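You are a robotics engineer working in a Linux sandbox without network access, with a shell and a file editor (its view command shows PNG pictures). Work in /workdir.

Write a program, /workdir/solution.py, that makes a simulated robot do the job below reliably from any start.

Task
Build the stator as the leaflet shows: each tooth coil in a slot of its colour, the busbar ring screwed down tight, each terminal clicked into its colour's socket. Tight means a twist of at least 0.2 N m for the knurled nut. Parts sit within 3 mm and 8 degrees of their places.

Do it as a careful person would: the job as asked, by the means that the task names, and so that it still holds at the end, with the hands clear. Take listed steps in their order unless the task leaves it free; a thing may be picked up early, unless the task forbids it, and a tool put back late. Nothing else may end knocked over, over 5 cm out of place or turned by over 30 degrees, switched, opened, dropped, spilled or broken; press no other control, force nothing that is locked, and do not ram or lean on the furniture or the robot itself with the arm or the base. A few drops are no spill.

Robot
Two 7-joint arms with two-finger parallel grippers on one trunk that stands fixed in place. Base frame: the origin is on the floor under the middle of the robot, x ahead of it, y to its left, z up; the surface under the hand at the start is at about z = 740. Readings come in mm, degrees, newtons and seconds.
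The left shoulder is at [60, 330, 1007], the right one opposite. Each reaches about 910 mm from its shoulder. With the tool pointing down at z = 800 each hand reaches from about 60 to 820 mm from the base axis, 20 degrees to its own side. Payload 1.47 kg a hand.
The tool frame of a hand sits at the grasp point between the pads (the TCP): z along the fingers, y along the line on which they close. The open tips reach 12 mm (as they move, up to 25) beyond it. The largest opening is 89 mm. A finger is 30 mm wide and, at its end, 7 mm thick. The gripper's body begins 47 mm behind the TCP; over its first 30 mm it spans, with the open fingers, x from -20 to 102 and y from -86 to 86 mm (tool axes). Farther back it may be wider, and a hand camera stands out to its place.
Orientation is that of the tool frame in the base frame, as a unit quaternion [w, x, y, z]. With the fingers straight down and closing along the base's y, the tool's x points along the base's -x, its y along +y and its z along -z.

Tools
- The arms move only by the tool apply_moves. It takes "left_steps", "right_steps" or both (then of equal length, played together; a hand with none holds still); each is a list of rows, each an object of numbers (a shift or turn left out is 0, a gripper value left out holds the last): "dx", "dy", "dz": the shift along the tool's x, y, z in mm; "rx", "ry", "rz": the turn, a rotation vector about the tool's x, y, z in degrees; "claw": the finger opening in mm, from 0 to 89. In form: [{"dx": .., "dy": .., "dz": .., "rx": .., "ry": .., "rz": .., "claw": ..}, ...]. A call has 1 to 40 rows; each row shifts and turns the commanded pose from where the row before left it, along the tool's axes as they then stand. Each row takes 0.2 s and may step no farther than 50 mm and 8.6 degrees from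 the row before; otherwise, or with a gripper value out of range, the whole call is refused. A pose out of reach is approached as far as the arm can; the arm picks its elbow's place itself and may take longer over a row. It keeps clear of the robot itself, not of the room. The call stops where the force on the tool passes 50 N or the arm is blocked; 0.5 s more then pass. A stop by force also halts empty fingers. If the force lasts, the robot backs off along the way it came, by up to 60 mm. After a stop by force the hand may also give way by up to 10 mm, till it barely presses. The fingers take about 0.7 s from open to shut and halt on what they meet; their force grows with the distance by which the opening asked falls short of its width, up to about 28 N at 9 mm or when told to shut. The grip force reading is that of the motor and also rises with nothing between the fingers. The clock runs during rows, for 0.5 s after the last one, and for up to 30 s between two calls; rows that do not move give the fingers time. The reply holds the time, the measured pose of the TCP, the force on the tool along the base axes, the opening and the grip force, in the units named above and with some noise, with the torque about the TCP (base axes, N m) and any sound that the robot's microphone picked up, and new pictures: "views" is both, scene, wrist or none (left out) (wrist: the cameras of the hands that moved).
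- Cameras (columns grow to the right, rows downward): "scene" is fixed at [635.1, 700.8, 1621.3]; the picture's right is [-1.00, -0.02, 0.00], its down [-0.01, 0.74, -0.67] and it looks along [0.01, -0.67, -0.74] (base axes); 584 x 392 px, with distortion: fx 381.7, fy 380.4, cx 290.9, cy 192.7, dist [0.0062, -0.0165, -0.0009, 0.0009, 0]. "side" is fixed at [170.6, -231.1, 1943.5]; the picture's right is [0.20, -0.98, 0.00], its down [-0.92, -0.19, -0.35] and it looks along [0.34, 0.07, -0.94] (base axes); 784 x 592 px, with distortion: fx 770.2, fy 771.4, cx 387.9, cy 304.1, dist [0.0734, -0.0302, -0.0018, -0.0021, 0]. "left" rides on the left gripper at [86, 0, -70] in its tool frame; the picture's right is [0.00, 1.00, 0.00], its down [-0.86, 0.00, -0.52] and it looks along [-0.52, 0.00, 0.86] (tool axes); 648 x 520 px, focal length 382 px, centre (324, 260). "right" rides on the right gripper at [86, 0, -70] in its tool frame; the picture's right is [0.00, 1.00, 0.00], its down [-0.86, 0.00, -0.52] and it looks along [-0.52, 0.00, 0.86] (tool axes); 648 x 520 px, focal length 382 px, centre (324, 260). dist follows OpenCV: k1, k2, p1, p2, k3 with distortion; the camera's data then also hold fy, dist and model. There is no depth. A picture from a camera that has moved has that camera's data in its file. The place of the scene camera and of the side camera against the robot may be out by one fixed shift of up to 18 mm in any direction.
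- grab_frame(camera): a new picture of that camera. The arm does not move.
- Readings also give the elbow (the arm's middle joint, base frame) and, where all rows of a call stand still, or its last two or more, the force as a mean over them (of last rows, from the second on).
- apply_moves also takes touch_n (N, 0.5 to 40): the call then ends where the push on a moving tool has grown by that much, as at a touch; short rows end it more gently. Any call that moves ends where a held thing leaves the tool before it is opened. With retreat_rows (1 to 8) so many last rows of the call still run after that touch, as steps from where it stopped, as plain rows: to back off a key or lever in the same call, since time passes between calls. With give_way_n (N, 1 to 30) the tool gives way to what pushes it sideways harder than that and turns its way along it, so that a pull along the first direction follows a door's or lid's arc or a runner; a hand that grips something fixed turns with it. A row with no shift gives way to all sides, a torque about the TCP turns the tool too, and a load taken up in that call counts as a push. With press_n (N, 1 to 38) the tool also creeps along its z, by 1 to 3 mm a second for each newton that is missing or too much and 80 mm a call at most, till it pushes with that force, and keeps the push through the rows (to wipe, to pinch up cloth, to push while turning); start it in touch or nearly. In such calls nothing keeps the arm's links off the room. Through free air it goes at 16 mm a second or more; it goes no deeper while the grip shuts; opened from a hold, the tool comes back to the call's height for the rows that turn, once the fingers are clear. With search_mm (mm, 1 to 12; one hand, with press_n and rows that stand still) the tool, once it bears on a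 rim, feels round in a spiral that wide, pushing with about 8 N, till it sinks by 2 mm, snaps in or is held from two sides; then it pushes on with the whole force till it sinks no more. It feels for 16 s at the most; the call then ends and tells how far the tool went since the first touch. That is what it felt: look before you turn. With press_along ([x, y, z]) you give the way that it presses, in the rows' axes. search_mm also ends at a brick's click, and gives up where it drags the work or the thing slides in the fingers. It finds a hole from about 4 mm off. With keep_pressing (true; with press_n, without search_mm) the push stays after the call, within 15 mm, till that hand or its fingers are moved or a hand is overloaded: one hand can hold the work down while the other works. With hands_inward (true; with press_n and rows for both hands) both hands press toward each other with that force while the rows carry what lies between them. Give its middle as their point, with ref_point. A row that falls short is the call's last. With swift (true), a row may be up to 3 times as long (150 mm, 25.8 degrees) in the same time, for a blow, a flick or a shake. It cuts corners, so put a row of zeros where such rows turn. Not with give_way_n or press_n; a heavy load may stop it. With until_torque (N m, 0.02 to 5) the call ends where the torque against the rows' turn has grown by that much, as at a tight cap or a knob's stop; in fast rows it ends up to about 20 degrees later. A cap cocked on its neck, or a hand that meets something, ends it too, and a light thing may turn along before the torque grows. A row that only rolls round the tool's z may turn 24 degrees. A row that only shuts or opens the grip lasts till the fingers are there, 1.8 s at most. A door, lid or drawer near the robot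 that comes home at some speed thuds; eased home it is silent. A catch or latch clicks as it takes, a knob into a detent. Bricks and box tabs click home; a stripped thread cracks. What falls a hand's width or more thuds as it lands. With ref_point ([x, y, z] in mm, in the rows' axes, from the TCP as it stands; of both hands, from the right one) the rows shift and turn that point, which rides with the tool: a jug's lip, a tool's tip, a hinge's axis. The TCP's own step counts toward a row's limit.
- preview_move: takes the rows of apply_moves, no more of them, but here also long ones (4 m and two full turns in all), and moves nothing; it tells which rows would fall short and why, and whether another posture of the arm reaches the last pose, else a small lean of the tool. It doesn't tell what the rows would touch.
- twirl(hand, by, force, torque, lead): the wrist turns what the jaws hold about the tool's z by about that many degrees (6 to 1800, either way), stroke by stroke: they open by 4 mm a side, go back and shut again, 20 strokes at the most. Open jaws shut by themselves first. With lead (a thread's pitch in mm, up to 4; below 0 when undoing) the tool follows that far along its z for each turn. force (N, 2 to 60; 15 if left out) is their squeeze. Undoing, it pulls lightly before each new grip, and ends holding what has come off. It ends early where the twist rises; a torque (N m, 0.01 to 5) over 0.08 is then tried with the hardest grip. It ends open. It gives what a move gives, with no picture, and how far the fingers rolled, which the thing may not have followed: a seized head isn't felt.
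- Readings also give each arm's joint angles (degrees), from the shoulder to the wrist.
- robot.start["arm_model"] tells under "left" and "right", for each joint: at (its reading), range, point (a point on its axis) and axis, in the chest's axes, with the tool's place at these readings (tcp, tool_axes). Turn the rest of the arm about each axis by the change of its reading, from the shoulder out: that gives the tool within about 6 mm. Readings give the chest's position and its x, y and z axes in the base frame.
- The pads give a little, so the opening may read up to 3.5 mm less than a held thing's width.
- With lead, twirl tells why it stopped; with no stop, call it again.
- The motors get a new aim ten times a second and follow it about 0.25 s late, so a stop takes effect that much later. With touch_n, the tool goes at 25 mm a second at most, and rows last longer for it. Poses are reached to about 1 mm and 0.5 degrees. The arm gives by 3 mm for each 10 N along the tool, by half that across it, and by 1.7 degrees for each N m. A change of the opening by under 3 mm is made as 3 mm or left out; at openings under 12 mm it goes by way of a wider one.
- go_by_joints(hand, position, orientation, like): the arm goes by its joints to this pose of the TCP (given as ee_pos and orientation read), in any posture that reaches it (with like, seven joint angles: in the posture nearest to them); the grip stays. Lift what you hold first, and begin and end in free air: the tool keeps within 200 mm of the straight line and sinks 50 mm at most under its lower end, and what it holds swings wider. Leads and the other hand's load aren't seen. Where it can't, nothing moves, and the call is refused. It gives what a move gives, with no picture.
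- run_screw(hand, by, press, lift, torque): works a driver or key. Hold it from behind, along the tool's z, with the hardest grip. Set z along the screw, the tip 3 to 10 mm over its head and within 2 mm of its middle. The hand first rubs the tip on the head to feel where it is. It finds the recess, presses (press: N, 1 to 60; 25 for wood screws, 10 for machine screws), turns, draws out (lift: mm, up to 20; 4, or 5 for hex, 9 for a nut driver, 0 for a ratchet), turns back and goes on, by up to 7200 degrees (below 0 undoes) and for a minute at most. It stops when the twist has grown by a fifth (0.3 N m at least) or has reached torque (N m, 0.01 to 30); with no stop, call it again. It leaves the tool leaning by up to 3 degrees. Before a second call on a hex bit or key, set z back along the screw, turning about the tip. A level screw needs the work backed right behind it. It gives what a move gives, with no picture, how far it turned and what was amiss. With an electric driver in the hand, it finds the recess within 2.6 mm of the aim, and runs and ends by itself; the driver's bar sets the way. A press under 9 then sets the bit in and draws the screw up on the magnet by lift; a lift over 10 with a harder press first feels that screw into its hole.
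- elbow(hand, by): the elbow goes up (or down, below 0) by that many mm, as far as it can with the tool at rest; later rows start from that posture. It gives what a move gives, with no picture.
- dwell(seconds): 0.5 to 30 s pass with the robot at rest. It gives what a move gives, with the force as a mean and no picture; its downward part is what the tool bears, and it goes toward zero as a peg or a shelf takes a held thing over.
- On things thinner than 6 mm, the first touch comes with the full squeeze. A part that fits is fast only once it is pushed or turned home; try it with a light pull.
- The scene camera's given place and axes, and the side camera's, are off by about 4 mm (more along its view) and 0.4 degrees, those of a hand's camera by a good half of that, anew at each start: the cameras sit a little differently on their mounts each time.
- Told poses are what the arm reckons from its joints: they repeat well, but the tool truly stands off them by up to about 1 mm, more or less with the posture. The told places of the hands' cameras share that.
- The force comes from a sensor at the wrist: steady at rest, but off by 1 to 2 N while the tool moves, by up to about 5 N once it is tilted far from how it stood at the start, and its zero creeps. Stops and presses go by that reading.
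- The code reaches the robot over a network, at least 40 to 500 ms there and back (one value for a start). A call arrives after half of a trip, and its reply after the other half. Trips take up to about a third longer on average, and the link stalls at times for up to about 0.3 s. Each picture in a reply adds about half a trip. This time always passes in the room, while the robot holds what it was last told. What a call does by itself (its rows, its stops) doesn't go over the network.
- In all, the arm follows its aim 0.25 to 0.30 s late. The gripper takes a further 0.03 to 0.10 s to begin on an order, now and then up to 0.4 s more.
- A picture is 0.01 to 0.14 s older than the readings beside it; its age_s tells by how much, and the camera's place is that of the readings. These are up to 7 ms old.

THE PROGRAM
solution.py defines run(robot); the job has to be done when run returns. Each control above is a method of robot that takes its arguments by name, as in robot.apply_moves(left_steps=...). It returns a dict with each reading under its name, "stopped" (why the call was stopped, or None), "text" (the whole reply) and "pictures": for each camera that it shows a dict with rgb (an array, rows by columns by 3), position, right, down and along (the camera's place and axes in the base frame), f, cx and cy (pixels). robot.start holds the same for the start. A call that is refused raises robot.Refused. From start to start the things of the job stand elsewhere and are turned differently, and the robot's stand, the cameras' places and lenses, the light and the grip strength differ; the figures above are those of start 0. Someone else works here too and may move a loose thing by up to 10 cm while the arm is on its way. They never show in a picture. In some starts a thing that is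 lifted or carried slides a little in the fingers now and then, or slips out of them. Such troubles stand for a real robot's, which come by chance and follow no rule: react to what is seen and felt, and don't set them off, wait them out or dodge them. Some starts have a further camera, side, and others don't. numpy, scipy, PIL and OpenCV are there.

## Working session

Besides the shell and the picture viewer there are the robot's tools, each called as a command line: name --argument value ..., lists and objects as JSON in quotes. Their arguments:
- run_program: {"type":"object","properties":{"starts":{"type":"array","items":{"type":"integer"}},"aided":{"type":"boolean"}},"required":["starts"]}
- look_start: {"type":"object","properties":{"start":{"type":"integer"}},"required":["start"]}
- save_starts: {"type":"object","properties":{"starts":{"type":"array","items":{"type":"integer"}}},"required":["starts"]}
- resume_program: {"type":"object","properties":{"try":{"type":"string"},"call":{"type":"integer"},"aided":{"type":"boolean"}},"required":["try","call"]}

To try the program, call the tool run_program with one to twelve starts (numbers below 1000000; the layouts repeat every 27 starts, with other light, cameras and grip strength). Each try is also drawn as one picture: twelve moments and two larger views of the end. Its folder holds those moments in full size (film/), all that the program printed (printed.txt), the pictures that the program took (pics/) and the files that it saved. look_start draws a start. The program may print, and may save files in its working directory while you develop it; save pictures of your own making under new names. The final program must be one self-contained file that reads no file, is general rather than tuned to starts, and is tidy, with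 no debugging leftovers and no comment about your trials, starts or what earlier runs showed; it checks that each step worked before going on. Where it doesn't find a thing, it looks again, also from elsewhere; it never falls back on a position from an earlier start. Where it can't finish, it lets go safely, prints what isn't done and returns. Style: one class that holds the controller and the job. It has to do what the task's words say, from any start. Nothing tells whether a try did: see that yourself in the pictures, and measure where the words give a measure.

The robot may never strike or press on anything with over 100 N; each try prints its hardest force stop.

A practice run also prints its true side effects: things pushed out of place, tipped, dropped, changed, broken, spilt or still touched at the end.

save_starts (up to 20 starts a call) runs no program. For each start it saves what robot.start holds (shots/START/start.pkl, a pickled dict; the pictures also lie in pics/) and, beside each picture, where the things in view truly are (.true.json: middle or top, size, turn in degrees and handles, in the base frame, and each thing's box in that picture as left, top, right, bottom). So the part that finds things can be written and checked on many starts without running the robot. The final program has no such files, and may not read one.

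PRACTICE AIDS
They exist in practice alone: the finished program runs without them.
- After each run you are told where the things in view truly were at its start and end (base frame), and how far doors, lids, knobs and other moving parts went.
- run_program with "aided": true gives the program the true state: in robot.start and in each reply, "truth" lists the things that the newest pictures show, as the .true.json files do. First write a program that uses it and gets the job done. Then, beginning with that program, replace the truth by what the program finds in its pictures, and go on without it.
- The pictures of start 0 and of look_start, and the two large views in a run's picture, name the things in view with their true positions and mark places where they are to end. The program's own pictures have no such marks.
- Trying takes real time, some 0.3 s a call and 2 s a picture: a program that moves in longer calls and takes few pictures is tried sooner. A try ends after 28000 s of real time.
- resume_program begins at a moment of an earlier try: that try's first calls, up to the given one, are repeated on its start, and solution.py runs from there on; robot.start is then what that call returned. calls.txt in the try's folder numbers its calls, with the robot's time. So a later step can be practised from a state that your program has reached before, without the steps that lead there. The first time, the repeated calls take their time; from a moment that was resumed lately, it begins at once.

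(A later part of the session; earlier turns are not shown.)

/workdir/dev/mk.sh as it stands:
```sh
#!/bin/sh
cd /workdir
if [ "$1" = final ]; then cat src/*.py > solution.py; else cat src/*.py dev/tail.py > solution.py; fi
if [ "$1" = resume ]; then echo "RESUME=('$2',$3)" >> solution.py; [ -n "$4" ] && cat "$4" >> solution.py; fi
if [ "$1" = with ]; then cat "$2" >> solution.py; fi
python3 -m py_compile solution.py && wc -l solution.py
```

```bash
cd /workdir && cat src/40_find.py src/50_plan.py
```

```text
    # ------------------------------------------------------------------ finding things

    def snap(self, hand):
        self.hold_still(hand, {"dz": 0.0}, views="wrist")
        return self.view_from(hand, self.reply)

    def aimed(self, hand, point, yaw, pitch, distance):
        """The tool pose that has a point in the middle of the hand's picture, this far off."""
        arm, pose = self.arms[hand], tool((0, 0, 0), yaw, pitch)
        centre = apply(pose @ np.linalg.inv(arm.unmount) @ arm.lens, (0, 0, distance))
        return shift(*(point - centre)) @ pose

    def look_from(self, hand, pose):
        self.work_with(hand)
        self.travel(hand, pose)
        if self.opening(hand) < WIDE_OPEN - 5:
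            self.set_claw(hand, WIDE_OPEN)
        return self.snap(hand)

    def viewpoints(self, hand, point, distance, slants):
        """Those poses that the arm can take for a look at a point, from pairs of yaw and pitch."""
        outward = heading(point - self.arms[hand].shoulder)
        poses = np.array([self.aimed(hand, point, outward + yaw, pitch, distance) for yaw, pitch in slants])
        room = self.clearance(poses, self.hand_balls(WIDE_OPEN), self.furniture, self.table + CLEAR_HEIGHT)
        return poses[np.isfinite(self.inverse(hand, poses)[1]) & (room > 0)]

    def look_at(self, point, distance=330.0, attempt=0):
        """A view of a point by the nearer hand; each attempt gives another one."""
        slants = [(0, 10), (70, 10), (-70, 10), (0, 31), (50, 31), (-50, 31), (0, 50), (130, 0), (-130, 0)]
        for hand in sorted(HANDS, key=lambda hand: np.linalg.norm(point - self.arms[hand].shoulder)):
            poses = self.viewpoints(hand, point, distance, slants)
            if len(poses):
                return self.look_from(hand, poses[attempt % len(poses)])
        raise RuntimeError("neither camera gets a view of the spot")

    def survey(self, attempt=0):
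        """Views of the whole bench from high up; each attempt takes them from other places."""
        ahead, aside = ((0, 0), (-45, 90), (45, -90))[attempt % 3]
        views = []
        for hand in HANDS:
            side = self.arms[hand].side
            for x, y, pitch in ((700, 450, 31), (410, 450, 20), (410, 150, 20), (700, 150, 31)):
                point = np.array([x + ahead, side * (y + aside), self.table])
                views.append(self.look_from(hand, self.aimed(hand, point, 0, pitch, 470)))
        return views

    def find_housing(self, views):
        """Sets the housing's pose and its slots' colours from the nine dots on its rim."""
        dots = [dot for view in views for dot in self.spots(view, self.table + RIM_TOP, 11.0)]
        points = np.array([dot.point for dot in dots]).reshape(-1, 3)
        chord, best = np.linalg.norm(DOTS[1] - DOTS[0]), (0, None, None)
        for first, second in itertools.permutations(points, 2):
            if abs(np.linalg.norm(second - first) - chord) < 5:
                yaw = heading(second - first) - heading(DOTS[1] - DOTS[0])
                pose = shift(*first) @ turn(z=yaw) @ shift(*-DOTS[0]) @ turn(z=-40 * round(yaw / 40))
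                near = np.linalg.norm(apply(pose, DOTS)[:, None] - points, axis=2) < 10
                if near.any(1).all() and near.sum() > best[0]:
                    best = near.sum(), pose, near
        if best[0]:
            self.housing = best[1]
            self.slot_colours = [max(COLOURS, key=lambda colour: sum(
                dot.colour == colour for dot in itertools.compress(dots, row))) for row in best[2]]
        return sorted(self.slot_colours) == sorted(COLOURS * 3)

    def find_furniture(self, views):
        """Sets the outlines of the two pale things: the terminal holder and the leaning leaflet."""
        holder, paper = [], []
        for view in views:
            level = view.rgb.mean(2)
            warmth = (view.rgb[..., 0] - view.rgb[..., 2]) / (level + 1)
            pale = (level > 1.08 * np.median(level[view.clear])) & (warmth > 0.035) & (warmth < 0.3)
            pale = cv2.morphologyEx(pale.astype(np.uint8), cv2.MORPH_OPEN, np.ones((5, 5)))
            for contour in cv2.findContours(pale, cv2.RETR_EXTERNAL, cv2.CHAIN_APPROX_NONE)[0]:
                top = self.unproject(view, contour[:, 0], self.table + 15)[:, :2]
                centre, size, yaw = cv2.minAreaRect(top.astype(np.float32))
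                ahead, aside = centre - self.housing[:2, 3]
                if np.allclose(sorted(size), (44, 130), atol=7) and np.hypot(ahead, aside) > 160:
                    holder = [self.block(shift(*centre) @ turn(z=yaw), size[0] / 2, size[1] / 2, 6, self.table + 17)]
                elif min(size) > 90 and ahead > 150 and abs(aside) < 400:
                    paper.extend(self.unproject(view, contour[:, 0], self.table)[:, :2])
        self.furniture = holder + (self.leaflet_outline(np.array(paper)) if paper else [])
        return bool(paper)

    def leaflet_outline(self, points):
        """Steps that cover the leaflet, whose foot is the straight near edge of these points."""
        def foot(yaw):
            local = points @ turn(z=yaw)[:2, :2]
            return local[local[:, 0] < np.percentile(local[:, 0], 0.5) + 9]

        yaw = max(np.arange(-25, 25, 0.5), key=lambda yaw: len(foot(yaw)) - 20 * foot(yaw)[:, 0].std())
        edge = foot(yaw)
        frame = turn(z=yaw) @ shift(np.percentile(edge[:, 0], 20), (edge[:, 1].min() + edge[:, 1].max()) / 2)
        backs = np.r_[0:15:3, 15:50:7, 50:141:18]
        return [self.block(frame @ shift(100 + back / 2), 100 - back / 2, np.ptp(edge[:, 1]) / 2, 2,
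                           self.table + 1.8 * farther) for back, farther in zip(backs, backs[1:])]

    def dot_sightings(self, view, housing, within):
        """Pairs of a rim dot's number and the spot in the picture that shows it."""
        spots = self.spots(view, housing[2, 3] + RIM_TOP, 11.0)
        return [(index, spot) for index, point in enumerate(apply(housing, DOTS)) for spot in spots
                if spot.colour == self.slot_colours[index] and np.linalg.norm(spot.point - point) < within]

    def calibrate(self, hand):
        """Fits the camera's mounting, and the housing's pose as this arm reckons it, to the rim's dots."""
        arm = self.arms[hand]
        poses = self.viewpoints(hand, apply(self.housing, (0, 0, RIM_TOP)), 245,
                                [(-150, -12), (-80, 12), (0, 35), (0, 0), (80, 12), (150, -12),
                                 (50, 35), (-50, 35), (0, 55)])
        views = [self.look_from(hand, pose) for pose in poses[:6]]
        sightings = [(view, index, spot.pixel) for view in views
                     for index, spot in self.dot_sightings(view, self.housing, 14)]
        if len(sightings) < 18:
            raise RuntimeError(f"the {hand} camera sees too little of the housing's dots")

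        def unpack(values):
            return (arm.lens @ shift(*values[:3]) @ turn(*values[3:6]),
                    self.housing @ shift(*values[6:9]) @ turn(z=values[9]))

        def misses(values):
            lens, housing = unpack(values)
            return np.concatenate([self.project(view, apply(housing, DOTS[index]), view.told @ lens) - pixel
                                   for view, index, pixel in sightings] + [values[:3] / 8, values[3:6]])

        arm.lens, arm.housing = unpack(least_squares(misses, np.zeros(10), loss="soft_l1", f_scale=0.5).x)
        self.housing, self.table = arm.housing, arm.housing[2, 3]

    def feel_rim(self, hand):
        """Sets the housing's height, as this arm reckons it, by a touch on the near side of the rim."""
        arm, rim = self.arms[hand], Record(kind="rim", pose=shift(z=RIM_TOP - 0.3))
        outward = heading(arm.housing[:3, 3] - arm.shoulder)
        point = apply(turn(z=outward), (-DOT_RADIUS, 0, 0))
        self.travel(hand, tool(apply(arm.housing @ rim.pose, point) + (0, 0, 100), outward, 20))
        height = self.feel(hand, rim, point, 6)
        if abs(height) > 4:
            raise RuntimeError("the housing's rim is not felt where it was seen")
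        arm.housing = shift(z=height) @ arm.housing

    def note(self, views, near=None, within=np.inf):
        """Brings the list of loose parts up to date with these views, or with a patch of them."""
        def telling(part, view):
            ray = self.middle(part) - view.pose[:3, 3]
            return part.score + 0.6 * min(np.hypot(*ray[:2]) / -ray[2], 0.5) - np.linalg.norm(ray) / 1500

        def expected(part):
            return ((near is None or np.linalg.norm((self.middle(part) - near)[:2]) < within - 15)
                    and any(self.in_sight(view, self.corners(part)).all() for view in views))

        found = [(telling(part, view), part) for view in views for part in self.find_parts(view, near, within)]
        found.sort(key=lambda entry: (entry[1].kind != "ring", -entry[0]))
        kept = []
        for part in [part for _, part in found] + [part for part in self.parts if not expected(part)]:
            if not any(other.kind == part.kind == "ring" or self.overlap(other, part) for other in kept):
                kept.append(part)
        self.parts = kept

    def missing(self):
        """The sorts of part that are still needed, and of which too few have been seen."""
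        needed = Counter(sort_of(place) for place in self.places if not place.filled)
        return needed - Counter(map(sort_of, self.parts))

    def search(self, spot, attempt, lost):
        """Looks for parts that are missing beyond those lost before: round a spot from several
        sides, then over the whole bench."""
        for side in range(3):
            if self.missing() - lost:
                self.note([self.look_at(spot, attempt=3 * attempt + side)])
        if self.missing() - lost:
            self.note(self.survey(attempt))

    def get_bearings(self):
        """Finds the housing, the furniture and the loose parts, and calibrates both cameras."""
        for hand in HANDS:
            self.park(hand)
        views = []
        for attempt in range(3):
            views += self.survey(attempt)
            if self.find_housing(views) and self.find_furniture(views):
                break
        if sorted(self.slot_colours) != sorted(COLOURS * 3):
            raise RuntimeError("the housing is not to be seen")
        for hand in HANDS[::-1]:
            self.calibrate(hand)
            self.feel_rim(hand)
        for view in views:
            view.pose = view.told @ self.arms[view.hand].lens
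        self.find_furniture(views)
        self.note(views)

    # ------------------------------------------------------------------ choosing grips

    def pinches(self, part):
        """Where the pads can close on a part: the point between them, the line that they close
        along, the width there, and the pitches of the hand at which the part can then be fitted."""
        upright, gentle = abs(part.pose[2, 2]) > 0.9, (0, 12, -12, 24, -24)
        if part.kind == "coil" and part.pose[2, 2] > 0.9:
            return [((0, 0, 0), 0, 24.3, gentle), ((3, 0, 0), 90, 26, ())]
        if part.kind == "coil":
            spans = {way: self.corners(Record(kind="coil", pose=turn(z=-way)))[:, 0]
                     for way in ((0, 90) if upright else [heading(part.pose[2]) + 90])}
            return [(apply(turn(z=way), ((span.min() + span.max()) / 2, 0, 33)), way, np.ptp(span), ())
                    for way, span in spans.items()]
        if part.kind == "ring":
            return [((0, 60.2, 0), 90, 50.8, gentle[:3])] + [
                (apply(turn(z=way), (46.4, 0, 0)), way, 23, ()) for way in range(214, 330, 28)]
        if part.kind == "nut":
            return [((0, 0, 7), way, 25.6, gentle[:3]) for way in range(0, 180, 18)]
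        return [((0, 0, 2.7), 90, 14.8, () if upright else (55, -55)), ((0, 0, 12), 90, 14.8, ()),
                ((0, 0, TERMINAL_LENGTH / 2), None, TERMINAL_LENGTH, ())]

    def pad_pose(self, point, yaw, pitch, bite, opening):
        """The tool pose whose lowest pad corner is level with a point, and whose pads are centred
        over that point where they are bite higher."""
        slope = np.radians(max(abs(pitch), 1e-3))
        centre = (min(30 * np.cos(slope), bite / np.tan(slope)) - bite * np.tan(slope)) / 2
        side = 1 if pitch >= 0 else -1
        corner = apply(shift(*point) @ turn(z=yaw), (-side * centre, 0, 0))
        return tool(corner, yaw, pitch) @ shift(15 * side, 0, -self.fingertip(opening))

    def turning_grips(self, nut):
        """Grips by a corner of the pads, with which a nut goes from its head onto its rim, or from
        there upright; the fingers clear the table before and after the quarter turn."""
        overturned = nut.pose[2, 2] < -0.9
        poses = ([SHAPES["nut"].rests[2] @ turn(z=yaw) for yaw in range(0, 360, 30)] if overturned
                 else [turn(z=heading(-nut.pose[2]))])
        return [Record(pose=pose @ self.pad_pose((-2, 0, 1.6), 0, 64, 0, 25.6), width=25.6, opening=38.6,
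                       fits=False, cost=0) for pose in poses]

    def grips(self, part):
        """The ways to take a part from where it lies, each with the tool's pose in the part's frame."""
        if part.kind == "nut" and part.pose[2, 2] < 0.9:
            return self.turning_grips(part)
        tall = part.kind == "coil" and abs(part.pose[2, 2]) > 0.9
        height, bite = (50.5, 11.5) if tall else (1.6, 10.5 if part.kind == "ring" else 6.3)
        found = []
        for point, way, width, fitting in self.pinches(part):
            closing = part.pose[:3, :3] @ ((0, 0, 1) if way is None else turn(z=way)[:3, 0])
            if abs(closing[2]) > 0.1:
                continue
            x, y, _ = apply(part.pose, point)
            pitches = fitting if 55 in fitting else (0, 12, -12, 24, -24, 36, -36, 46)
            for yaw, pitch in itertools.product(heading(closing) + np.array([90, -90]), pitches):
                pose = self.pad_pose((x, y, part.level + height), yaw, pitch, bite, width)
                if 55 in fitting and (pitch < 0 or pose[:3, 2] @ part.pose[:3, 2] < 0):
                    continue
                found.append(Record(pose=np.linalg.inv(part.pose) @ pose, width=width, opening=width + 13,
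                                    fits=pitch in fitting,
                                    cost=abs(pitch) / 16 * (55 not in fitting) + 0.5 * (not fitting)))
        return found

    def rough_grips(self, part):
        """Grips from any side and with any bit of the pads, to get a part out of a tight spot."""
        found, rolls = [], part.kind != "coil" and not self.is_round(part.kind, part.pose)
        for way in heading(part.pose[:3, 2 * rolls]) + np.arange(0, 180 * (part.kind != "ring"), 15):
            corners = apply(turn(z=-way), self.corners(part))
            (x, y, z), (width, length, tall) = (corners.min(0) + corners.max(0)) / 2, np.ptp(corners, axis=0)
            point = apply(turn(z=way), (x, y, z if rolls else z + tall / 2 - 4))
            for yaw, pitch in itertools.product((way + 90, way - 90), (0, 10, -10, 22, -22, 35, -35, 48, -48, 60)):
                level = tool(point, yaw, pitch) @ shift(z=-self.fingertip(width))
                for aside, bite in itertools.product((0, 0.6, -0.6, 1, -1), (2, 6, 14)):
                    pose = level @ shift(aside * max(12, length / 2 - 1), 0, bite)
                    lowest = pose[2, 3] + self.fingertip(width) * pose[2, 2] - 15 * abs(pose[2, 0])
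                    if width < 72 and lowest > part.level + 1:
                        found.append(Record(pose=np.linalg.inv(part.pose) @ pose, width=width, opening=width + 7,
                                            fits=False, cost=2 * abs(aside) + abs(pitch) / 30 + width / 10 + 4 / bite))
        return found

    def judge(self, hand, poses, lifts, grip, rows, margin=0.0):
        """The cost of working at each tool pose, coming down onto it from lifts higher."""
        highs = poses.copy()
        highs[:, 2, 3] += lifts
        joints, cost = self.inverse(hand, highs)
        left = np.flatnonzero(np.isfinite(cost))
        if len(left):
            balls = self.hand_balls(grip.width, grip.opening)
            room = self.clearance(poses[left], balls, rows, -np.inf)
            free = (room > margin) & (self.clearance(poses[left], balls, [], self.table) > 0)
            cost[left] += (self.inverse(hand, poses[left], joints[left])[1]
                           + np.where(free, np.maximum(0, 1 - room / 10), np.inf))
        return cost

    def ways_to_take(self, part, grips, rows=None):
        """Those grips with which a hand can take a part, as (cost, hand, grip), cheapest first.
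        A grip that has failed costs more, and after two failures it is left out."""
        rows, ways = rows or self.obstacles(without=part), []
        for hand, width in itertools.product(HANDS, {grip.width for grip in grips}):
            alike = [grip for grip in grips if grip.width == width]
            poses = np.array([part.pose @ grip.pose for grip in alike])
            for grip, pose, cost in zip(alike, poses, self.judge(hand, poses, CLEAR_HEIGHT, alike[0], rows)):
                failed = sum(np.linalg.norm((pose - other)[:3, 3]) < 8 and angle_between(pose, other) < 7
                             for other in self.failures)
                if np.isfinite(cost) and failed < 2:
                    ways.append((cost + grip.cost + failed, hand, grip))
        return sorted(ways, key=lambda way: way[0])

    def letting_go(self, kind, seat, grip):
        """The tool pose at which a part is let go. A coil slides down the last of its slot alone,
        as the fingers have to stay over its neighbours."""
        pose = seat @ grip.pose
        if kind == "coil":
            lowest = apply(pose, self.finger_points(grip.width))[:, 2].min()
            return shift(z=seat[2, 3] + COIL_HEIGHT + 2 - lowest) @ pose
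        return shift(z=THREAD_START - RING_TOP) @ pose if kind == "nut" else pose

    def lift_over(self, kind, poses, grip):
        """How much higher than these poses a hand with a part in it is at the clear height."""
        points = apply(np.linalg.inv(grip.pose), self.corners(Record(kind=kind, pose=np.eye(4))))
        balls = np.vstack([self.hand_balls(grip.width), np.c_[points, np.zeros(len(points))]])
        depth = RING_HEIGHT if kind == "ring" else 0
        return depth - self.clearance(poses, balls, [], self.table + CLEAR_HEIGHT)

    def best_seat(self, hand, grip, places):
        """The cheapest way for a hand with this grip to fill one of these places: cost, place, spin."""
        kind = places[0].kind
        options = [(place, spin) for place in places
                   for spin in (range(0, 360, 15) if kind in ("nut", "terminal") else [0])]
        seats = [self.housing @ place.pose @ turn(z=spin) for place, spin in options]
        poses = np.array([self.letting_go(kind, seat, grip) for seat in seats])
        lifts = self.lift_over(kind, poses, grip)
        costs = self.judge(hand, poses, lifts, Record(width=grip.width, opening=grip.width + 8), self.obstacles())
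        return (costs.min(), *options[costs.argmin()])

    def direct_plan(self, part, places):
        """A plan to fit a part with the grip that takes it from where it lies, or None."""
        best = None
        grips = [grip for grip in self.grips(part) if grip.fits and part.score > SURE_MATCH]
        for cost, hand, grip in self.ways_to_take(part, grips):
            if best is None or cost < best.cost - 0.5:
                more, place, spin = self.best_seat(hand, grip, places)
                if np.isfinite(more) and (best is None or cost + more < best.cost):
                    best = Record(action=self.fit_part, cost=cost + more, part=part, hand=hand, grip=grip,
                                  place=place, spin=spin)
        return best

    def free_spots(self, part):
        """Other points of the bench with room for this part, those on its way to the housing first."""
        spots = np.array([(x, y, self.table) for x in range(390, 760, 45) for y in range(-500, 501, 50)])
        room = self.gaps(self.obstacles(without=part), spots)[0].min(1) - SHAPES[part.kind].reach
        detour = sum(np.linalg.norm(spots - end, axis=1) for end in (self.middle(part), self.housing[:3, 3]))
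        order = np.argsort(detour + 4 * np.maximum(0, 45 - room))
        return spots[order][(room > 15)[order] & (np.abs(spots[order, 1] - self.housing[1, 3]) < 500)]

    def setting_down(self, kind, rests, grip):
        """The tool poses that set a part down in these rests; higher where a finger is in the way."""
        poses = rests @ grip.pose
        sunk = -self.clearance(poses, self.hand_balls(grip.width, grip.opening), [], self.table + 1)
        poses[:, 2, 3] += np.clip(sunk, 0, 0 if kind == "coil" else 10)
        return poses

    def moving_plan(self, part, ways, rest, sequels):
        """A plan to take a part in one of these ways and to set it down in this rest, at a spot and
        turn from which one of the sequels can take it again; or None."""
        ways = [way for hand in HANDS for way in [way for way in ways if way[1] == hand][:6]]
        rest = shift(*-apply(rest, SHAPES[part.kind].middle)[:2]) @ rest
        rows, spots = self.obstacles(without=part, finished=True), self.free_spots(part)
        for first in range(0, len(spots) if sequels and ways else 0, 12):
            rests = np.array([shift(*spot) @ turn(z=yaw) @ rest for spot in spots[first:first + 12]
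                              for yaw in range(0, 360, 30)])
            onward = np.min([cost + self.judge(hand, rests @ grip.pose, CLEAR_HEIGHT, grip, rows, 3.0)
                             for cost, hand, grip in sequels], 0)
            costs = onward + [cost + self.judge(hand, self.setting_down(part.kind, rests, grip), CLEAR_HEIGHT, grip, rows)
                              for cost, hand, grip in ways]
            if np.isfinite(costs.min()):
                way, index = np.unravel_index(costs.argmin(), costs.shape)
                return Record(action=self.move_part, cost=costs.min(), part=part, hand=ways[way][1],
                              grip=ways[way][2], rest=rests[index])
        return None

    @staticmethod
    def next_rests(part):
        """The rests in which to set a part down next. What is on its head is laid on a side first."""
        rests = SHAPES[part.kind].rests
        if part.pose[2, 2] > -0.9:
            return rests[:1]
        return rests[1:3] if part.kind == "coil" else [rests[1] @ turn(z=spin) for spin in range(0, 360, 30)]

    def grips_for(self, part, rests):
        """Those grips on a part with which it can be set down in one of these rests, the best first."""
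        return sorted((grip for grip in self.grips(part) if any(
            pose[2, 2] < -0.42 and abs(pose[2, 1]) < 0.1 for pose in np.array(rests) @ grip.pose)),
            key=lambda grip: grip.cost)

    def onward_ways(self, part):
        return [(0, hand, grip) for hand in HANDS for grip in self.grips_for(part, self.next_rests(part))[:2]]

    def staging_plan(self, part, places):
        """A plan to set a part down so that a new grip can fit it, or at least stand it up; or None."""
        for rest in self.next_rests(part):
            model = Record(kind=part.kind, pose=shift(z=self.table) @ rest, level=self.table)
            fitting = [grip for grip in self.grips(model) if grip.fits][:10]
            sequels = [(grip.cost + self.best_seat(hand, grip, places)[0], hand, grip)
                       for hand in HANDS for grip in fitting] or self.onward_ways(model)
            sequels = sorted((way for way in sequels if np.isfinite(way[0])), key=lambda way: way[0])[:6]
            plan = self.moving_plan(part, self.ways_to_take(part, self.grips_for(part, [rest])), rest, sequels)
            if plan:
                return plan
        return None

    def clearing_plan(self, part):
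        """A plan to move a part as it lies to a roomy spot, or None."""
        ways = self.ways_to_take(part, self.grips(part) + self.rough_grips(part))
        return self.moving_plan(part, ways, shift(z=-part.level) @ part.pose, self.onward_ways(part))

    def hemmed_in(self):
        """The nuts and terminals that no proper grip would reach beside the finished stator."""
        rows = self.furniture + self.fixture(finished=True)
        return [part for part in self.parts if part.kind in ("nut", "terminal")
                and not self.ways_to_take(part, self.grips(part), rows)]

    def plans(self, places):
        """Plans, or None, that bring a loose part to one of these places or nearer to that; the best first."""
        if places[0].kind == "ring":
            yield from map(self.clearing_plan, self.hemmed_in())
        wanted = [part for part in self.parts if sort_of(part) == sort_of(places[0])]
        for planner in (self.direct_plan, self.staging_plan):
            yield from sorted(filter(None, (planner(part, places) for part in wanted)), key=lambda plan: plan.cost)
        neighbours = [other for part in wanted for other in self.parts if sort_of(other) != sort_of(part)
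                      and self.gaps(self.outline(other), self.corners(part))[0].min() < 35]
        yield from map(self.clearing_plan, wanted + neighbours)

    def plan(self, places):
        return next(filter(None, self.plans(places)), None)
```

```bash
cd /workdir && cat src/60_job.py; cat dev/tail.py; cat dev/x_drop.py
```

```text
    # ------------------------------------------------------------------ taking and setting down

    def approach(self, hand, part, goal):
        """Brings the open hand over a part for a close look, and returns its height over the goal.
        The camera gets a steep view: of the ring one that takes in the socket discs, and of a nut
        on its rim one from right above, as it looks like a level one at a slant."""
        aside = apply(part.pose, (0, SOCKET_OFFSET, 0)) - goal[:3, 3] if part.kind == "ring" else (0, 0)
        pitch = 22 if part.kind == "nut" and not self.is_round(part.kind, part.pose) else -12
        steep = shift(*aside[:2]) @ goal @ turn(y=max(0, pitch - pitch_of(goal)))
        least = 110 if part.kind == "ring" else 50 if self.middle(part)[2] > self.table + 25 else 66
        pose = steep if self.reaches(hand, shift(z=least) @ steep, shift(z=CLEAR_HEIGHT) @ steep) else goal
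        hover = next((height for height in range(least, int(CLEAR_HEIGHT), 15) if self.clearance(
            shift(z=height) @ np.array([pose, goal]), self.hand_balls(WIDE_OPEN), self.obstacles(), self.table
        ).min() > 12), CLEAR_HEIGHT)
        self.work_with(hand)
        self.travel(hand, shift(z=CLEAR_HEIGHT) @ pose)
        self.line(hand, shift(z=hover) @ pose, claw=WIDE_OPEN)
        return hover

    def lie_of(self, coil):
        """A level frame under a lying coil: what the grip goes by, whichever side is up."""
        x, y, *_ = self.outline(coil)[0]
        return shift(x, y, coil.level) @ turn(z=heading(coil.pose[:3, 2]))

    def look_again(self, hand, part):
        """The part as the hand's camera now shows it, provided that it still lies as it did."""
        self.parts = [other for other in self.parts if other is not part]
        self.note([self.snap(hand)], self.middle(part), 130)
        for seen in self.parts:
            if sort_of(seen) == sort_of(part) and np.linalg.norm(self.middle(seen) - self.middle(part)) < 15:
                if part.kind in ("nut", "terminal"):
                    seen.pose = seen.pose @ turn(z=heading(part.pose[:3, 0] @ seen.pose[:3, :3]))
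                if part.kind == "coil" and max(abs(seen.pose[2, 2]), abs(part.pose[2, 2])) < 0.5:
                    seen.pose = self.lie_of(seen) @ np.linalg.inv(self.lie_of(part)) @ part.pose
                if angle_between(seen.pose, part.pose) < 20:
                    return seen
        raise RuntimeError(f"the {part.kind} does not lie as it was last seen")

    def come_down(self, plan):
        """Lowers the fingers to the plan's part after a close look at it. Returns the part as then
        seen, and by how much the fingers stopped short."""
        hand, grip = plan.hand, plan.grip
        self.failures.append(plan.part.pose @ grip.pose)
        hover = self.approach(hand, plan.part, plan.part.pose @ grip.pose)
        part = self.look_again(hand, plan.part)
        goal = part.pose @ grip.pose
        if np.isinf(self.judge(hand, goal[None], hover, grip, self.obstacles(without=part), -1.0)[0]):
            raise RuntimeError(f"the chosen grip does not reach the {part.kind}")
        if plan.action == self.fit_part and part.score < SURE_MATCH:
            raise RuntimeError(f"the {part.kind} is not seen clearly enough to be fitted")
        self.parts = [other for other in self.parts if other is not part]
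        over = self.corners(part)[:, 2].max() + 12 - apply(goal, self.finger_points(grip.opening))[:, 2].min()
        self.line(hand, shift(z=hover) @ goal, claw=grip.opening)
        self.line(hand, shift(z=min(hover, over)) @ goal)
        return part, self.lower(hand, goal)

    def pick(self, plan):
        """Takes the plan's part, and feels that it comes free."""
        hand, grip, arm = plan.hand, plan.grip, self.arms[plan.hand]
        part, short = self.come_down(plan)
        if short > (3 if plan.action == self.fit_part else 5):
            raise RuntimeError(f"a finger met something on its way down to the {part.kind}")
        if self.reply["stopped"]:
            self.rise(hand, 1.0)
        self.set_claw(hand, 0)
        width = self.opening(hand)
        if width > 5 and (plan.action != self.fit_part or abs(width - grip.width) < 2.5):
            arm.load = Record(kind=part.kind, colour=part.colour, width=width, source=part.pose,
                              grip=np.linalg.inv(part.pose) @ arm.aim)
        if not (arm.load and self.rise(hand, 12, touch=10)):
            self.let_go(hand, grip.opening - width)
            raise RuntimeError(f"the fingers did not get a proper hold of the {part.kind}")

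    def held(self, hand):
        load = self.arms[hand].load
        return Record(pose=load.grip, width=load.width, opening=load.width + 13)

    def let_go(self, hand, by=8.0):
        self.arms[hand].load = None
        self.set_claw(hand, self.opening(hand) + by)

    def set_down(self, hand, rest, anyway=False):
        """Lowers the held part till it bears on the bench, and lets go of it there."""
        load = self.arms[hand].load
        goal = self.setting_down(load.kind, rest[None], self.held(hand))[0]
        self.carry(hand, goal)
        self.lower(hand, shift(z=15) @ goal, step=5.0)
        short = self.measured(hand)[2, 3] - goal[2, 3] if self.reply["stopped"] else self.lower(hand, goal, step=2.5)
        if short > 12 and not anyway:
            raise RuntimeError(f"something is in the way where the {load.kind} was to be set down")
        self.let_go(hand, 13)
        self.rise_clear(hand)

    def move_part(self, plan):
        self.pick(plan)
        self.set_down(plan.hand, plan.rest)
        self.parts.append(Record(kind=plan.part.kind, colour=plan.part.colour, pose=plan.rest,
                                 level=self.table, score=1.0))

    def put_back(self):
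        """Sets down whatever a hand still holds where it came from, and lifts the hands clear."""
        for hand, arm in self.arms.items():
            if arm.load:
                self.set_down(hand, arm.load.source, anyway=True)
            self.rise_clear(hand)

    # ------------------------------------------------------------------ fitting

    def droop(self, hand):
        """By how much the held part has swung about the line of the pads."""
        view, load = self.snap(hand), self.arms[hand].load
        pivot = shift(*apply(np.linalg.inv(load.grip), (0, 0, 4)))
        poses = {angle: view.tool @ pivot @ turn(y=-angle) @ np.linalg.inv(load.grip @ pivot)
                 for angle in range(-20, 91, 5)}
        corners = np.vstack([self.corners(Record(kind=load.kind, pose=pose)) for pose in poses.values()])
        window = self.window(view, load, self.project(view, corners), 2)
        return max(poses, key=lambda angle: self.match(window, load.kind, poses[angle]))

    def carry_over(self, plan):
        """Brings the held part over its place; returns the tool pose at which it is to be let go."""
        hand, kind, grip = plan.hand, plan.place.kind, self.held(plan.hand)
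        goal = self.letting_go(kind, self.arms[hand].housing @ plan.place.pose @ turn(z=plan.spin), grip)
        self.carry(hand, shift(z=40 * (kind == "terminal")) @ goal)
        if abs(self.opening(hand) - grip.width) > 3 or kind == "terminal" and self.droop(hand) > 15:
            raise RuntimeError(f"the {kind} has shifted in the fingers")
        return goal

    def sink(self, hand, goal, hover, slack, offsets, touch=4.0):
        """Lowers the held part till it is within slack of a goal. Where it sticks higher up, these
        offsets (x, y and a turn about the housing's axis) are tried one after the other."""
        centre = shift(*self.housing[:3, 3])
        for x, y, *yaw in offsets:
            aim = shift(x, y) @ centre @ turn(z=sum(yaw)) @ np.linalg.inv(centre) @ goal
            self.line(hand, shift(z=hover) @ aim)
            short = self.lower(hand, aim, touch, step=3.0)
            if short < slack:
                return
            hover = short + 3
            self.rise(hand, 3)
        raise RuntimeError(f"the {self.arms[hand].load.kind} does not go into its place")

    def insert_coil(self, hand, goal):
        self.sink(hand, goal, COIL_HEIGHT, 20, spiral(1.6))
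        self.let_go(hand)
        self.rise(hand, 22)

    def insert_ring(self, hand, goal):
        offsets = [(*point, yaw) for yaw in (0, 1, -1) for point in spiral(1.4)]
        self.sink(hand, goal, STUD_TOP - POST_TOP + 12, 12, offsets)
        self.let_go(hand, 12)
        self.rise(hand, 25)

    def insert_nut(self, hand, goal):
        self.sink(hand, goal, STUD_TOP - THREAD_START + 10, 6.5, spiral(1.8), touch=6.0)
        self.let_go(hand)

    def insert_terminal(self, hand, goal):
        self.sounds = self.sounds.replace("snap", "")
        self.sink(hand, shift(z=2.5) @ goal, TERMINAL_LENGTH - TERMINAL_BODY + 7, 3, spiral(1.4))
        for force in CLICK_FORCES:
            self.lower(hand, shift(z=-25) @ self.arms[hand].aim, touch=force, step=2.0)
            if "snap" in self.sounds:
                self.let_go(hand)
                return self.rise(hand, 35)
        raise RuntimeError("the terminal does not click")

    def feel(self, hand, place, point, force):
        """Presses the shut fingertips on a point of a place; returns how much too high that is."""
        arm = self.arms[hand]
        pitch = pitch_of(arm.aim)
        goal = self.pad_pose(apply(arm.housing @ place.pose, point), heading(arm.aim[:3, 0]),
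                             pitch * (abs(pitch) > 2), 1.0, 0)
        self.line(hand, shift(z=max(10, arm.aim[2, 3] - goal[2, 3])) @ goal, claw=0)
        depth = 4 + force
        return self.lower(hand, shift(z=-depth) @ goal, touch=force, step=2.5) - depth

    def press_home(self, hand, place, point):
        """Checks by touch that a part is down in its place, with a firm push if it is not yet."""
        height = self.feel(hand, place, point, 6)
        if height > 1.5:
            height = self.feel(hand, place, point, 20)
        if abs(height) > 2:
            raise RuntimeError(f"the {place.kind} is not down in its place")

    def stand_over(self, place, height):
        """Brings the better placed hand upright over a place. Returns it, and the tool pose that has
        the fingertips this much over the place."""
        options = []
        for hand, arm in self.arms.items():
            point = apply(arm.housing @ place.pose, (0, 0, 0)) + (0, 0, height + self.fingertip(25.6))
            pose = tool(point, heading(point - arm.shoulder))
            cost = self.inverse(hand, np.array([pose, shift(z=35) @ pose]))[1].max()
            options.append((cost + np.linalg.norm(point - arm.shoulder) / 1000 + 0.3 * arm.parked, hand, pose))
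        _, hand, pose = min(options, key=lambda option: option[0])
        self.work_with(hand)
        self.travel(hand, shift(z=35) @ pose)
        return hand, pose

    def twirl_tight(self, hand, pose):
        """Turns the nut between the fingers, and tells whether it got tight."""
        for _ in range(5):
            self.take_reply(hand, self.robot.twirl(hand=hand, by=1080, force=15, torque=NUT_TORQUE, lead=THREAD_PITCH))
            self.arms[hand].aim = self.measured(hand)
            if "rose to the torque" in self.reply["text"]:
                return True
            self.line(hand, tool(pose[:3, 3], heading(self.measured(hand)[:3, 0])))
        return False

    def tighten(self, place):
        """Runs a nut down its stud till it is tight, and feels that it then sits on the ring."""
        for _ in range(3):
            hand, pose = self.stand_over(place, 5)
            self.set_claw(hand, 38)
            tight = self.lower(hand, pose) < 2 and self.twirl_tight(hand, pose)
            self.rise(hand, 25)
            height = self.feel(hand, place, 13.5 * self.arms[hand].aim[:3, 1] + (0, 0, NUT_HEIGHT), 4)
            if tight and abs(height) < 1.5:
                return
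            if height < -3:
                break
        raise RuntimeError("the nut is not tight on the ring")

    def click_home(self, place):
        """Presses a terminal that stands in its socket till it is home."""
        hand, _ = self.stand_over(place, 0)
        if all(abs(self.feel(hand, place, (0, 0, 0), force)) > 1.3 for force in CLICK_FORCES):
            raise RuntimeError(f"the {place.colour} terminal is not in its socket")

    def fit_part(self, plan):
        """Takes a part, puts it into its place and makes sure of it there."""
        hand, place = plan.hand, plan.place
        self.pick(plan)
        goal, dropped = self.carry_over(plan), False
        try:
            {"coil": self.insert_coil, "ring": self.insert_ring, "nut": self.insert_nut,
             "terminal": self.insert_terminal}[place.kind](hand, goal)
        except RuntimeError:
            if self.arms[hand].load:
                raise
            dropped = True      # right over its place, so it may have fallen into it
            self.rise_clear(hand)
        if place.kind == "nut":
            self.tighten(place)
        elif place.kind != "terminal":
            self.press_home(hand, place, (0, 0, COIL_HEIGHT) if place.kind == "coil" else (0, 48, RING_HEIGHT + 0.5))
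        elif dropped:
            self.click_home(place)
        place.filled, self.failures = True, []

    def check_terminals(self):
        """Presses the fitted terminals home again if one was heard to come loose."""
        if "pop" in self.sounds:
            for place in self.places:
                if place.kind == "terminal" and place.filled:
                    place.filled = False
                    self.click_home(place)
                    place.filled = True
            self.sounds = ""

    # ------------------------------------------------------------------ the job

    def list_places(self):
        def place(kind, colour, pose):
            return Record(kind=kind, colour=colour, pose=pose, filled=False)

        self.places = [place("coil", colour, turn(z=40 * index) @ shift(SLOT_RADIUS, 0, BORE_FLOOR))
                       for colour in COLOURS for index in range(9) if self.slot_colours[index] == colour]
        self.places += [place("ring", None, RING_SEAT)]
        self.places += [place("nut", None, shift(*stud, RING_TOP)) for stud in STUDS]
        self.places += [place("terminal", COLOURS[index], RING_SEAT @ shift(
            (index - 1) * SOCKET_SPACING, SOCKET_OFFSET, RING_HEIGHT + TERMINAL_BODY) @ turn(x=180))
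            for index in (2, 1, 0)]

    def open_places(self):
        return [place for place in self.places if not place.filled]

    def advance(self, attempt):
        """Fits the next part of the leaflet, or does what brings that nearer."""
        todo = self.open_places()
        plan = self.plan([place for place in todo if sort_of(place) == sort_of(todo[0])])
        if plan:
            plan.action(plan)
        else:
            self.failures = []
            self.note(self.survey(attempt))

    def assemble(self):
        """Works through the places. After a trouble the hand is emptied and lost parts are looked for."""
        attempt, fewest, spot, lost = 0, len(self.places), None, Counter()
        while attempt < 24:
            try:
                if spot is not None:
                    self.put_back()
                    self.search(spot, attempt, lost)
                spot, lost = None, self.missing()
                if self.open_places():
                    self.advance(attempt)
                self.check_terminals()
            except self.troubles as trouble:
                print("Trouble:", trouble)
                busy = min(HANDS, key=lambda hand: self.arms[hand].parked)
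                spot = np.r_[self.measured(busy)[:2, 3], self.table]
            left = len(self.open_places())
            if left == 0 and spot is None:
                return
            attempt, fewest = (0, left) if left < fewest else (attempt + 1, fewest)

    def withdraw(self):
        for _ in range(3):
            try:
                self.put_back()
                for hand in HANDS:
                    self.park(hand)
                return
            except self.troubles as trouble:
                print("Trouble:", trouble)

    def build(self):
        for _ in range(3):
            try:
                self.get_bearings()
            except self.troubles as trouble:
                print("Trouble:", trouble)
                continue
            self.list_places()
            self.assemble()
            break
        self.withdraw()
        undone = [" ".join(filter(None, sort_of(place)[::-1])) for place in self.open_places()]
        print("Not done: the whole job." if not self.places else
              f"Not done: {', '.join(undone)}." if undone else "The stator is built.")


def run(robot):
    StatorBuilder(robot).build()


import sys, pickle, traceback, time
Refused=KeyError
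class Spy:
    def __init__(s, robot):
        s.r=robot; s.start=robot.start; s.Refused=robot.Refused; s.n=0; s.log=open('log.txt','w',buffering=1); s.b=None
        s.rec=open('rec.pkl','wb'); pickle.dump(('start',{},robot.start),s.rec)
    def state(s,b,hand,a):
        with open('state.pkl','ab') as f: pickle.dump(dict(n=s.n,hand=hand,a=a,d={k:v for k,v in b.__dict__.items() if k not in('robot','reply','troubles')}),f)
    def __getattr__(s,name):
        f=getattr(s.r,name)
        def call(**kw):
            st=[fr.name for fr in traceback.extract_stack()[:-1] if fr.filename==__file__ or 'solution' in fr.filename]
            st='>'.join(x for x in st if x not in('run','build','play','call','<listcomp>','<module>','assemble','advance','hold_still','fit_part','come_down'))
            try: r=f(**kw)
            except s.Refused as e:
                s.log.write(f'REFUSED {name} {st} {e}\n'); pickle.dump((name,kw,('refused',str(e))),s.rec); raise
            s.n+=1
            h=kw.get('hand') or ('left' if 'left_steps' in kw else 'right')
            rows=kw.get(h+'_steps',[])
            ex=[l for l in r['text'].split('\n') if not l.startswith(('time','left_','right_','chest','stopped: None')) and len(l)<600]
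            s.log.write(f"{s.n} t={r['time']:.0f} {h[0].upper()} {st} n={len(rows)} p={r[h+'_ee_pos']} F={r[h+'_force']} w={r[h+'_grip_width']} {'STOP '+r['stopped'].split(':')[-1][:34] if r['stopped'] else ''} {' | '.join(x for x in ex if 'heard' in x or name=='twirl' or 'search' in x)[:300]}\n")
            pickle.dump((name,kw,r),s.rec); s.rec.flush()
            return r
        return call
class Dev(StatorBuilder):
    def true_off(s,part):
        T=[t for t in s.reply.get('truth',[]) if part.kind in t['name'] and (part.colour or '') in t['name'] and 'holder' not in t['name']]
        if not T: return None
        c=apply(part.pose,{'coil':(2.9,0,31),'ring':(5,13.4,6),'nut':(0,0,7),'terminal':(0,0,16.75)}[part.kind])
        t=min(T,key=lambda t:np.linalg.norm(c-t['centre']))
        return (t['centre']-c).round(1).tolist(),'yaw',None if part.kind in('nut','terminal') else round((t['yaw']-heading(part.pose[:3,0])+180)%360-180,1),'tilt',t['tilt']
    def inhand(s,hand,tag):
        L=s.arms[hand].load
        dbg(tag,L.kind,L.colour,s.true_off(Record(kind=L.kind,colour=L.colour,pose=s.measured(hand)@np.linalg.inv(L.grip))))
    def droop(s,hand):
        d=super().droop(hand);s.inhand(hand,f'DROOP {d}');s.robot.state(s,hand,());return d
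    def look_again(s,hand,part):
        s.robot.state(s,hand,(part,));return super().look_again(hand,part)
    def plan(s,places):
        t0=time.process_time();p=super().plan(places)
        dbg('PLAN',sort_of(places[0]),p and (sort_of(p.part),s.middle(p.part).round().tolist(),p.hand,round(pitch_of(p.part.pose@p.grip.pose)),float(round(p.cost,1)),'s',round(p.part.score,2),'fit' if hasattr(p,'place') else ('to',p.rest[:2,3].round().tolist())),'missing',dict(s.missing()),'n',len(s.parts),'cpu',round(time.process_time()-t0,1))
        return p
    def feel(s,*a):
        h=super().feel(*a);dbg('FEEL',a[1].kind,round(h,1));return h
def run(robot):
    spy=Spy(robot)
    import builtins;troubles=[]
    def pr(*a,**k): spy.log.write('PRINT '+' '.join(map(str,a))+'\n'); a[0]=='Trouble:' or builtins.print(*a,**k); troubles.append(a[-1]) if a[0]=='Trouble:' else None
    globals()['print']=pr; globals()['dbg']=lambda *a: spy.log.write('DBG '+' '.join(map(str,a))+'\n')
    if 'RESUME' in globals(): b=Dev.__new__(Dev);b.robot=spy;b.reply=robot.start;b.troubles=(RuntimeError,robot.Refused)
    else: b=Dev(spy)
    spy.b=b; t0=time.process_time()
    try:
        if 'RESUME' in globals():
            f=open(f'/workdir/runs/{RESUME[0]}/state.pkl','rb')
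            while (st:=pickle.load(f))['n']!=RESUME[1]: pass
            b.__dict__.update(st['d']);b.failures=[]
            for a in b.arms.values(): a.parked=False
            if 'before' in globals(): before(b)
            b.assemble();b.withdraw();print('open',len(b.open_places()))
        else: b.build()
    except Exception as e:
        spy.log.write(traceback.format_exc()); builtins.print('EXC',repr(e)[:200])
    builtins.print('calls',spy.n,'t',round(b.reply['time']),'cpu',round(time.process_time()-t0),'troubles',len(troubles))

import random
DROP={'coil':0.12,'ring':0.6,'nut':0.4,'terminal':0.2}
_play=Dev.play;_done=Counter()
def play(s,hand,rows,**o):
    L=s.arms[hand].load
    if sys._getframe(1).f_code.co_name=='carry' and L and len(rows)>4 and _done[L.kind]<2-(L.kind=='ring') and random.random()<DROP[L.kind]:
        _done[L.kind]+=1;k=random.randint(3,max(3,int(0.8*len(rows))));rows=[dict(r) for r in rows[:k]];rows[-2]['claw']=L.width+5
        _play(s,hand,rows);dbg('LETGO',L.kind,k,s.measured(hand)[:3,3].round());_play(s,hand,[{'claw':0.0}]);return False
    return _play(s,hand,rows,**o)
Dev.play=play
```

```bash
cd /workdir && cat dev/t_nut3.py dev/t_tiles.py dev/rec.py dev/ed.py; ls dev; ls /tmp/*.pkl
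```

```text
exec(open('/workdir/dev/t_close.py').read().split("\nif __name__")[0])
E={};bad=[]
for f in sys.argv[1:]:
  for o in pickle.load(open(f,'rb')):
    s=restored([(0,0,o['start'])],o['st']);v=s.view_from(o['hand'],o['reply']);c=np.array(o['t']['centre']);t=o['t']['tilt']
    P=[p for p in s.find_parts(v,c,30) if p.kind=='nut' and np.linalg.norm(s.middle(p)-c)<20];tag=(o['run'][1:],o['i'],round(o['dist']),t)
    if not P: bad.append(('miss',)+tag);continue
    p=P[0];e=apply(turn(z=-heading(v.tool[:3,0])),s.middle(p)-c)
    if abs(np.degrees(np.arccos(np.clip(p.pose[2,2],-1,1)))-t)>20 or np.abs(e).max()>2.7: bad.append(tag+(round(float(p.pose[2,2])),e.round().tolist(),round(float(p.score),2)))
    else: E.setdefault((round(t/90)*90,bool(o['dist']<230)),[]).append((*e[:2],p.score))
for k,e in sorted(E.items()): e=np.array(e);print(k,len(e),e.mean(0).round(2),e.std(0).round(2),e[:,2].min().round(2))
for b in bad: print(*b)
"""RUN name lo hi [radius]: readings of every picture that shows a thing of that name on the bench"""
exec(open('/workdir/dev/t_show.py').read().split("\nif __name__")[0])
run=sys.argv[1];rec=load(run);S=states(run);ims=[]
for i in range(int(sys.argv[3]),min(len(rec),int(sys.argv[4]))):
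    if not i or not rec[i][2].get('pictures'): continue
    s=restored(rec,max([x for x in S if x['n']<=i] or S[:1],key=lambda x:x['n']));v=vw(s,rec,i)
    for t in rec[i][2]['truth']:
        c=np.array(t['centre'])
        if sys.argv[2] in t['name'] and c[2]<780 and s.in_sight(v,c[None]).all() and len(ims)<18:
            P=[p for p in s.find_parts(v,c,50) if np.linalg.norm(s.middle(p)-c)<40];im=tile(s,v,P,c,float(sys.argv[5]) if len(sys.argv)>5 else 60);cv2.putText(im,f"{i} tilt {t['tilt']}",(2,234),0,0.5,(255,255,255),1);ims.append(im)
show(ims)
import pickle,glob,sys,numpy as np,cv2
def load(run):
    out=[];f=open(glob.glob(f'/workdir/runs/{run}/rec.pkl')[0] if '/' not in run else run,'rb')
    while True:
        try: r=pickle.load(f)
        except EOFError: break
        if not(isinstance(r[2],tuple)): out.append(r)
    return out
def pics(run,calls,out,cols=3,scale=0.6,crop=None):
    sys.path.insert(0,'/workdir/dev');from mont import mont
    R=load(run);ims=[list(R[c][2]['pictures'].values())[0]['rgb'][...,::-1] for c in calls]
    mont(ims,out,cols,scale,crop,[str(c) for c in calls])
if __name__=='__main__':
    a=sys.argv
    if a[2]=='text':
        R=load(a[1])
        for c in a[3:]: print(c,{k:(v if not isinstance(v,list) or len(v)<3 else (len(v),v[0])) for k,v in R[int(c)][1].items()},R[int(c)][2]['text'][:1500])
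    else: pics(a[1],list(map(int,a[5:])),'/tmp/m.png',int(a[2]),float(a[3]),None if a[4]=='-' else list(map(int,a[4].split(','))))
def sub(p,a,b):
    p='/workdir/src/'+p if not p.startswith('/') else p
    s=open(p).read();assert s.count(a)==1,(p,s.count(a),a);open(p,'w').write(s.replace(a,b))
def cut(p,a,b,new):
    """replace from the start of a up to (not including) b; b None = to the end"""
    p='/workdir/src/'+p
    s=open(p).read();i=s.index(a);j=len(s) if b is None else s.index(b,i+1);open(p,'w').write(s[:i]+new+s[j:])
__pycache__
ba.py
colstat.py
drops.py
ed.py
layouts.py
lib.py
lying_set.py
mk.sh
mont.py
off.py
pl.sh
rec.py
rect.py
slides.py
sum.py
t_bear.py
t_close.py
t_ly2.py
t_lying.py
t_nut.py
t_nut2.py
t_nut3.py
t_plan.py
t_plan2.py
t_see.py
t_see2.py
t_show.py
t_tight.py
t_tiles.py
t_why.py
tail.py
track.py
vis.py
x_drop.py
zoom.py
/tmp/L.pkl
/tmp/lying.pkl
/tmp/nuts.pkl
/tmp/nuts2.pkl
```

```bash
cd /workdir && dev/mk.sh && cat dev/t_close.py dev/t_show.py | head -80; python3 dev/t_tiles.py 025_start81 nut 378 400 30 2>&1 | tail -3
```

```text
1637 solution.py
exec(open('/workdir/dev/off.py').read())
def states(run):
    f=open(f'/workdir/runs/{run}/state.pkl','rb');o=[]
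    while True:
        try:o.append(pickle.load(f))
        except EOFError: return o
def restored(rec,st):
    s=StatorBuilder.__new__(StatorBuilder);s.robot=R();s.reply=rec[0][2];s.__dict__.update(pickle.loads(pickle.dumps(st['d'])));return s
def names(run): return {int(l.split()[0]):l.split()[3] for l in open(f'/workdir/runs/{run}/log.txt') if l[0].isdigit()}
def runs(pats): return [d.split('/')[-1] for p in pats for d in sorted(glob.glob(f'/workdir/runs/{p}*'))]
CEN={'coil':(2.9,0,31),'ring':(5,13.4,6),'nut':(0,0,7),'terminal':(0,0,16.75)}
if __name__=='__main__':
  E={};t0=time.time()
  for run in runs(sys.argv[1:]):
    rec=load(run);N=names(run)
    for st in states(run):
        i=st['n']+1
        if not st['a'] or i not in N: continue
        s=restored(rec,st);old=st['a'][0];v=vw(s,rec,i)
        T=[t for t in rec[i][2]['truth'] if old.kind in t['name'] and 'holder' not in t['name'] and (old.colour or '') in t['name'] and np.linalg.norm(t['centre']-s.middle(old))<25]
        if not T: continue
        t=T[0];key=old.kind+('_lying' if old.kind=='coil' and t['tilt']>20 else '')
        P=[p for p in s.find_parts(v,np.array(t['centre']),50) if sort_of(p)==sort_of(old) and np.linalg.norm(apply(p.pose,CEN[p.kind])-t['centre'])<15]
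        if not P: print('MISS',run,i,t['name'],t['centre']);continue
        p=P[0];e=apply(p.pose,CEN[p.kind])-t['centre'];e=apply(turn(z=-heading(v.tool[:3,0])),e)
        dy=0 if key in('nut','coil_lying') else (heading(p.pose[:3,2 if p.kind=='terminal' else 0])-t['yaw']+180)%360-180
        if key=='terminal': dy=(dy+45)%90-45
        if abs(dy)>4 or np.abs(e[:2]).max()>2.6: print('BAD',run,i,t['name'],e.round(1),round(dy),round(p.score,2),t['tilt'])
        else: E.setdefault(key,[]).append((*e[:2],dy,p.score))
  for k,e in E.items(): e=np.array(e);print(k,len(e),'mean',e.mean(0).round(2),'sd',e.std(0).round(2),'min',e[:,3].min().round(2))
  print(round(time.time()-t0))
"""RUN x y: every reading near a point in the first survey, drawn"""
exec(open('/workdir/dev/t_close.py').read().split("\nif __name__")[0])
def tile(s,v,p,c,rad=60):
    r=int(rad*382/np.linalg.norm(c-v.pose[:3,3]));u=s.project(v,c);im=cv2.resize(cv2.getRectSubPix(np.clip(v.rgb[...,::-1],0,255).astype(np.uint8),(2*r,2*r),tuple(map(float,u))),(240,240),interpolation=cv2.INTER_CUBIC)
    for q in p:
        for pc in SHAPES[q.kind].pieces[:1]+SHAPES[q.kind].pieces[-1:]:
            cv2.polylines(im,[cv2.convexHull(((s.project(v,apply(q.pose,pc.corners))-u)*120/r+120).astype(np.int32))],True,(0,255,0),1)
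    cv2.putText(im,' '.join(f'{q.kind[0]}{q.score:.2f} z{q.pose[2,2]:.0f} {heading(q.pose[:3,0]):.0f}' for q in p),(2,14),0,0.5,(255,255,255),1);return im
def show(ims,n=6):
    while len(ims)%n: ims.append(np.zeros_like(ims[0]))
    cv2.imwrite('/tmp/m.png',np.vstack([np.hstack(ims[i:i+n]) for i in range(0,len(ims),n)]))
if __name__=='__main__':
  ims=[];a=sys.argv[1:]
  for run,x,y in zip(a[::3],a[1::3],a[2::3]):
    rec=load(run);s=restored(rec,states(run)[0]);c=np.array([float(x),float(y),760]);P=[i for i,r in enumerate(rec) if i and r[2].get('pictures')][:8]
    for i in P:
        v=vw(s,rec,i)
        if s.in_sight(v,c[None]).all(): ims.append(tile(s,v,s.find_parts(v,c,90),c))
  show(ims)
```

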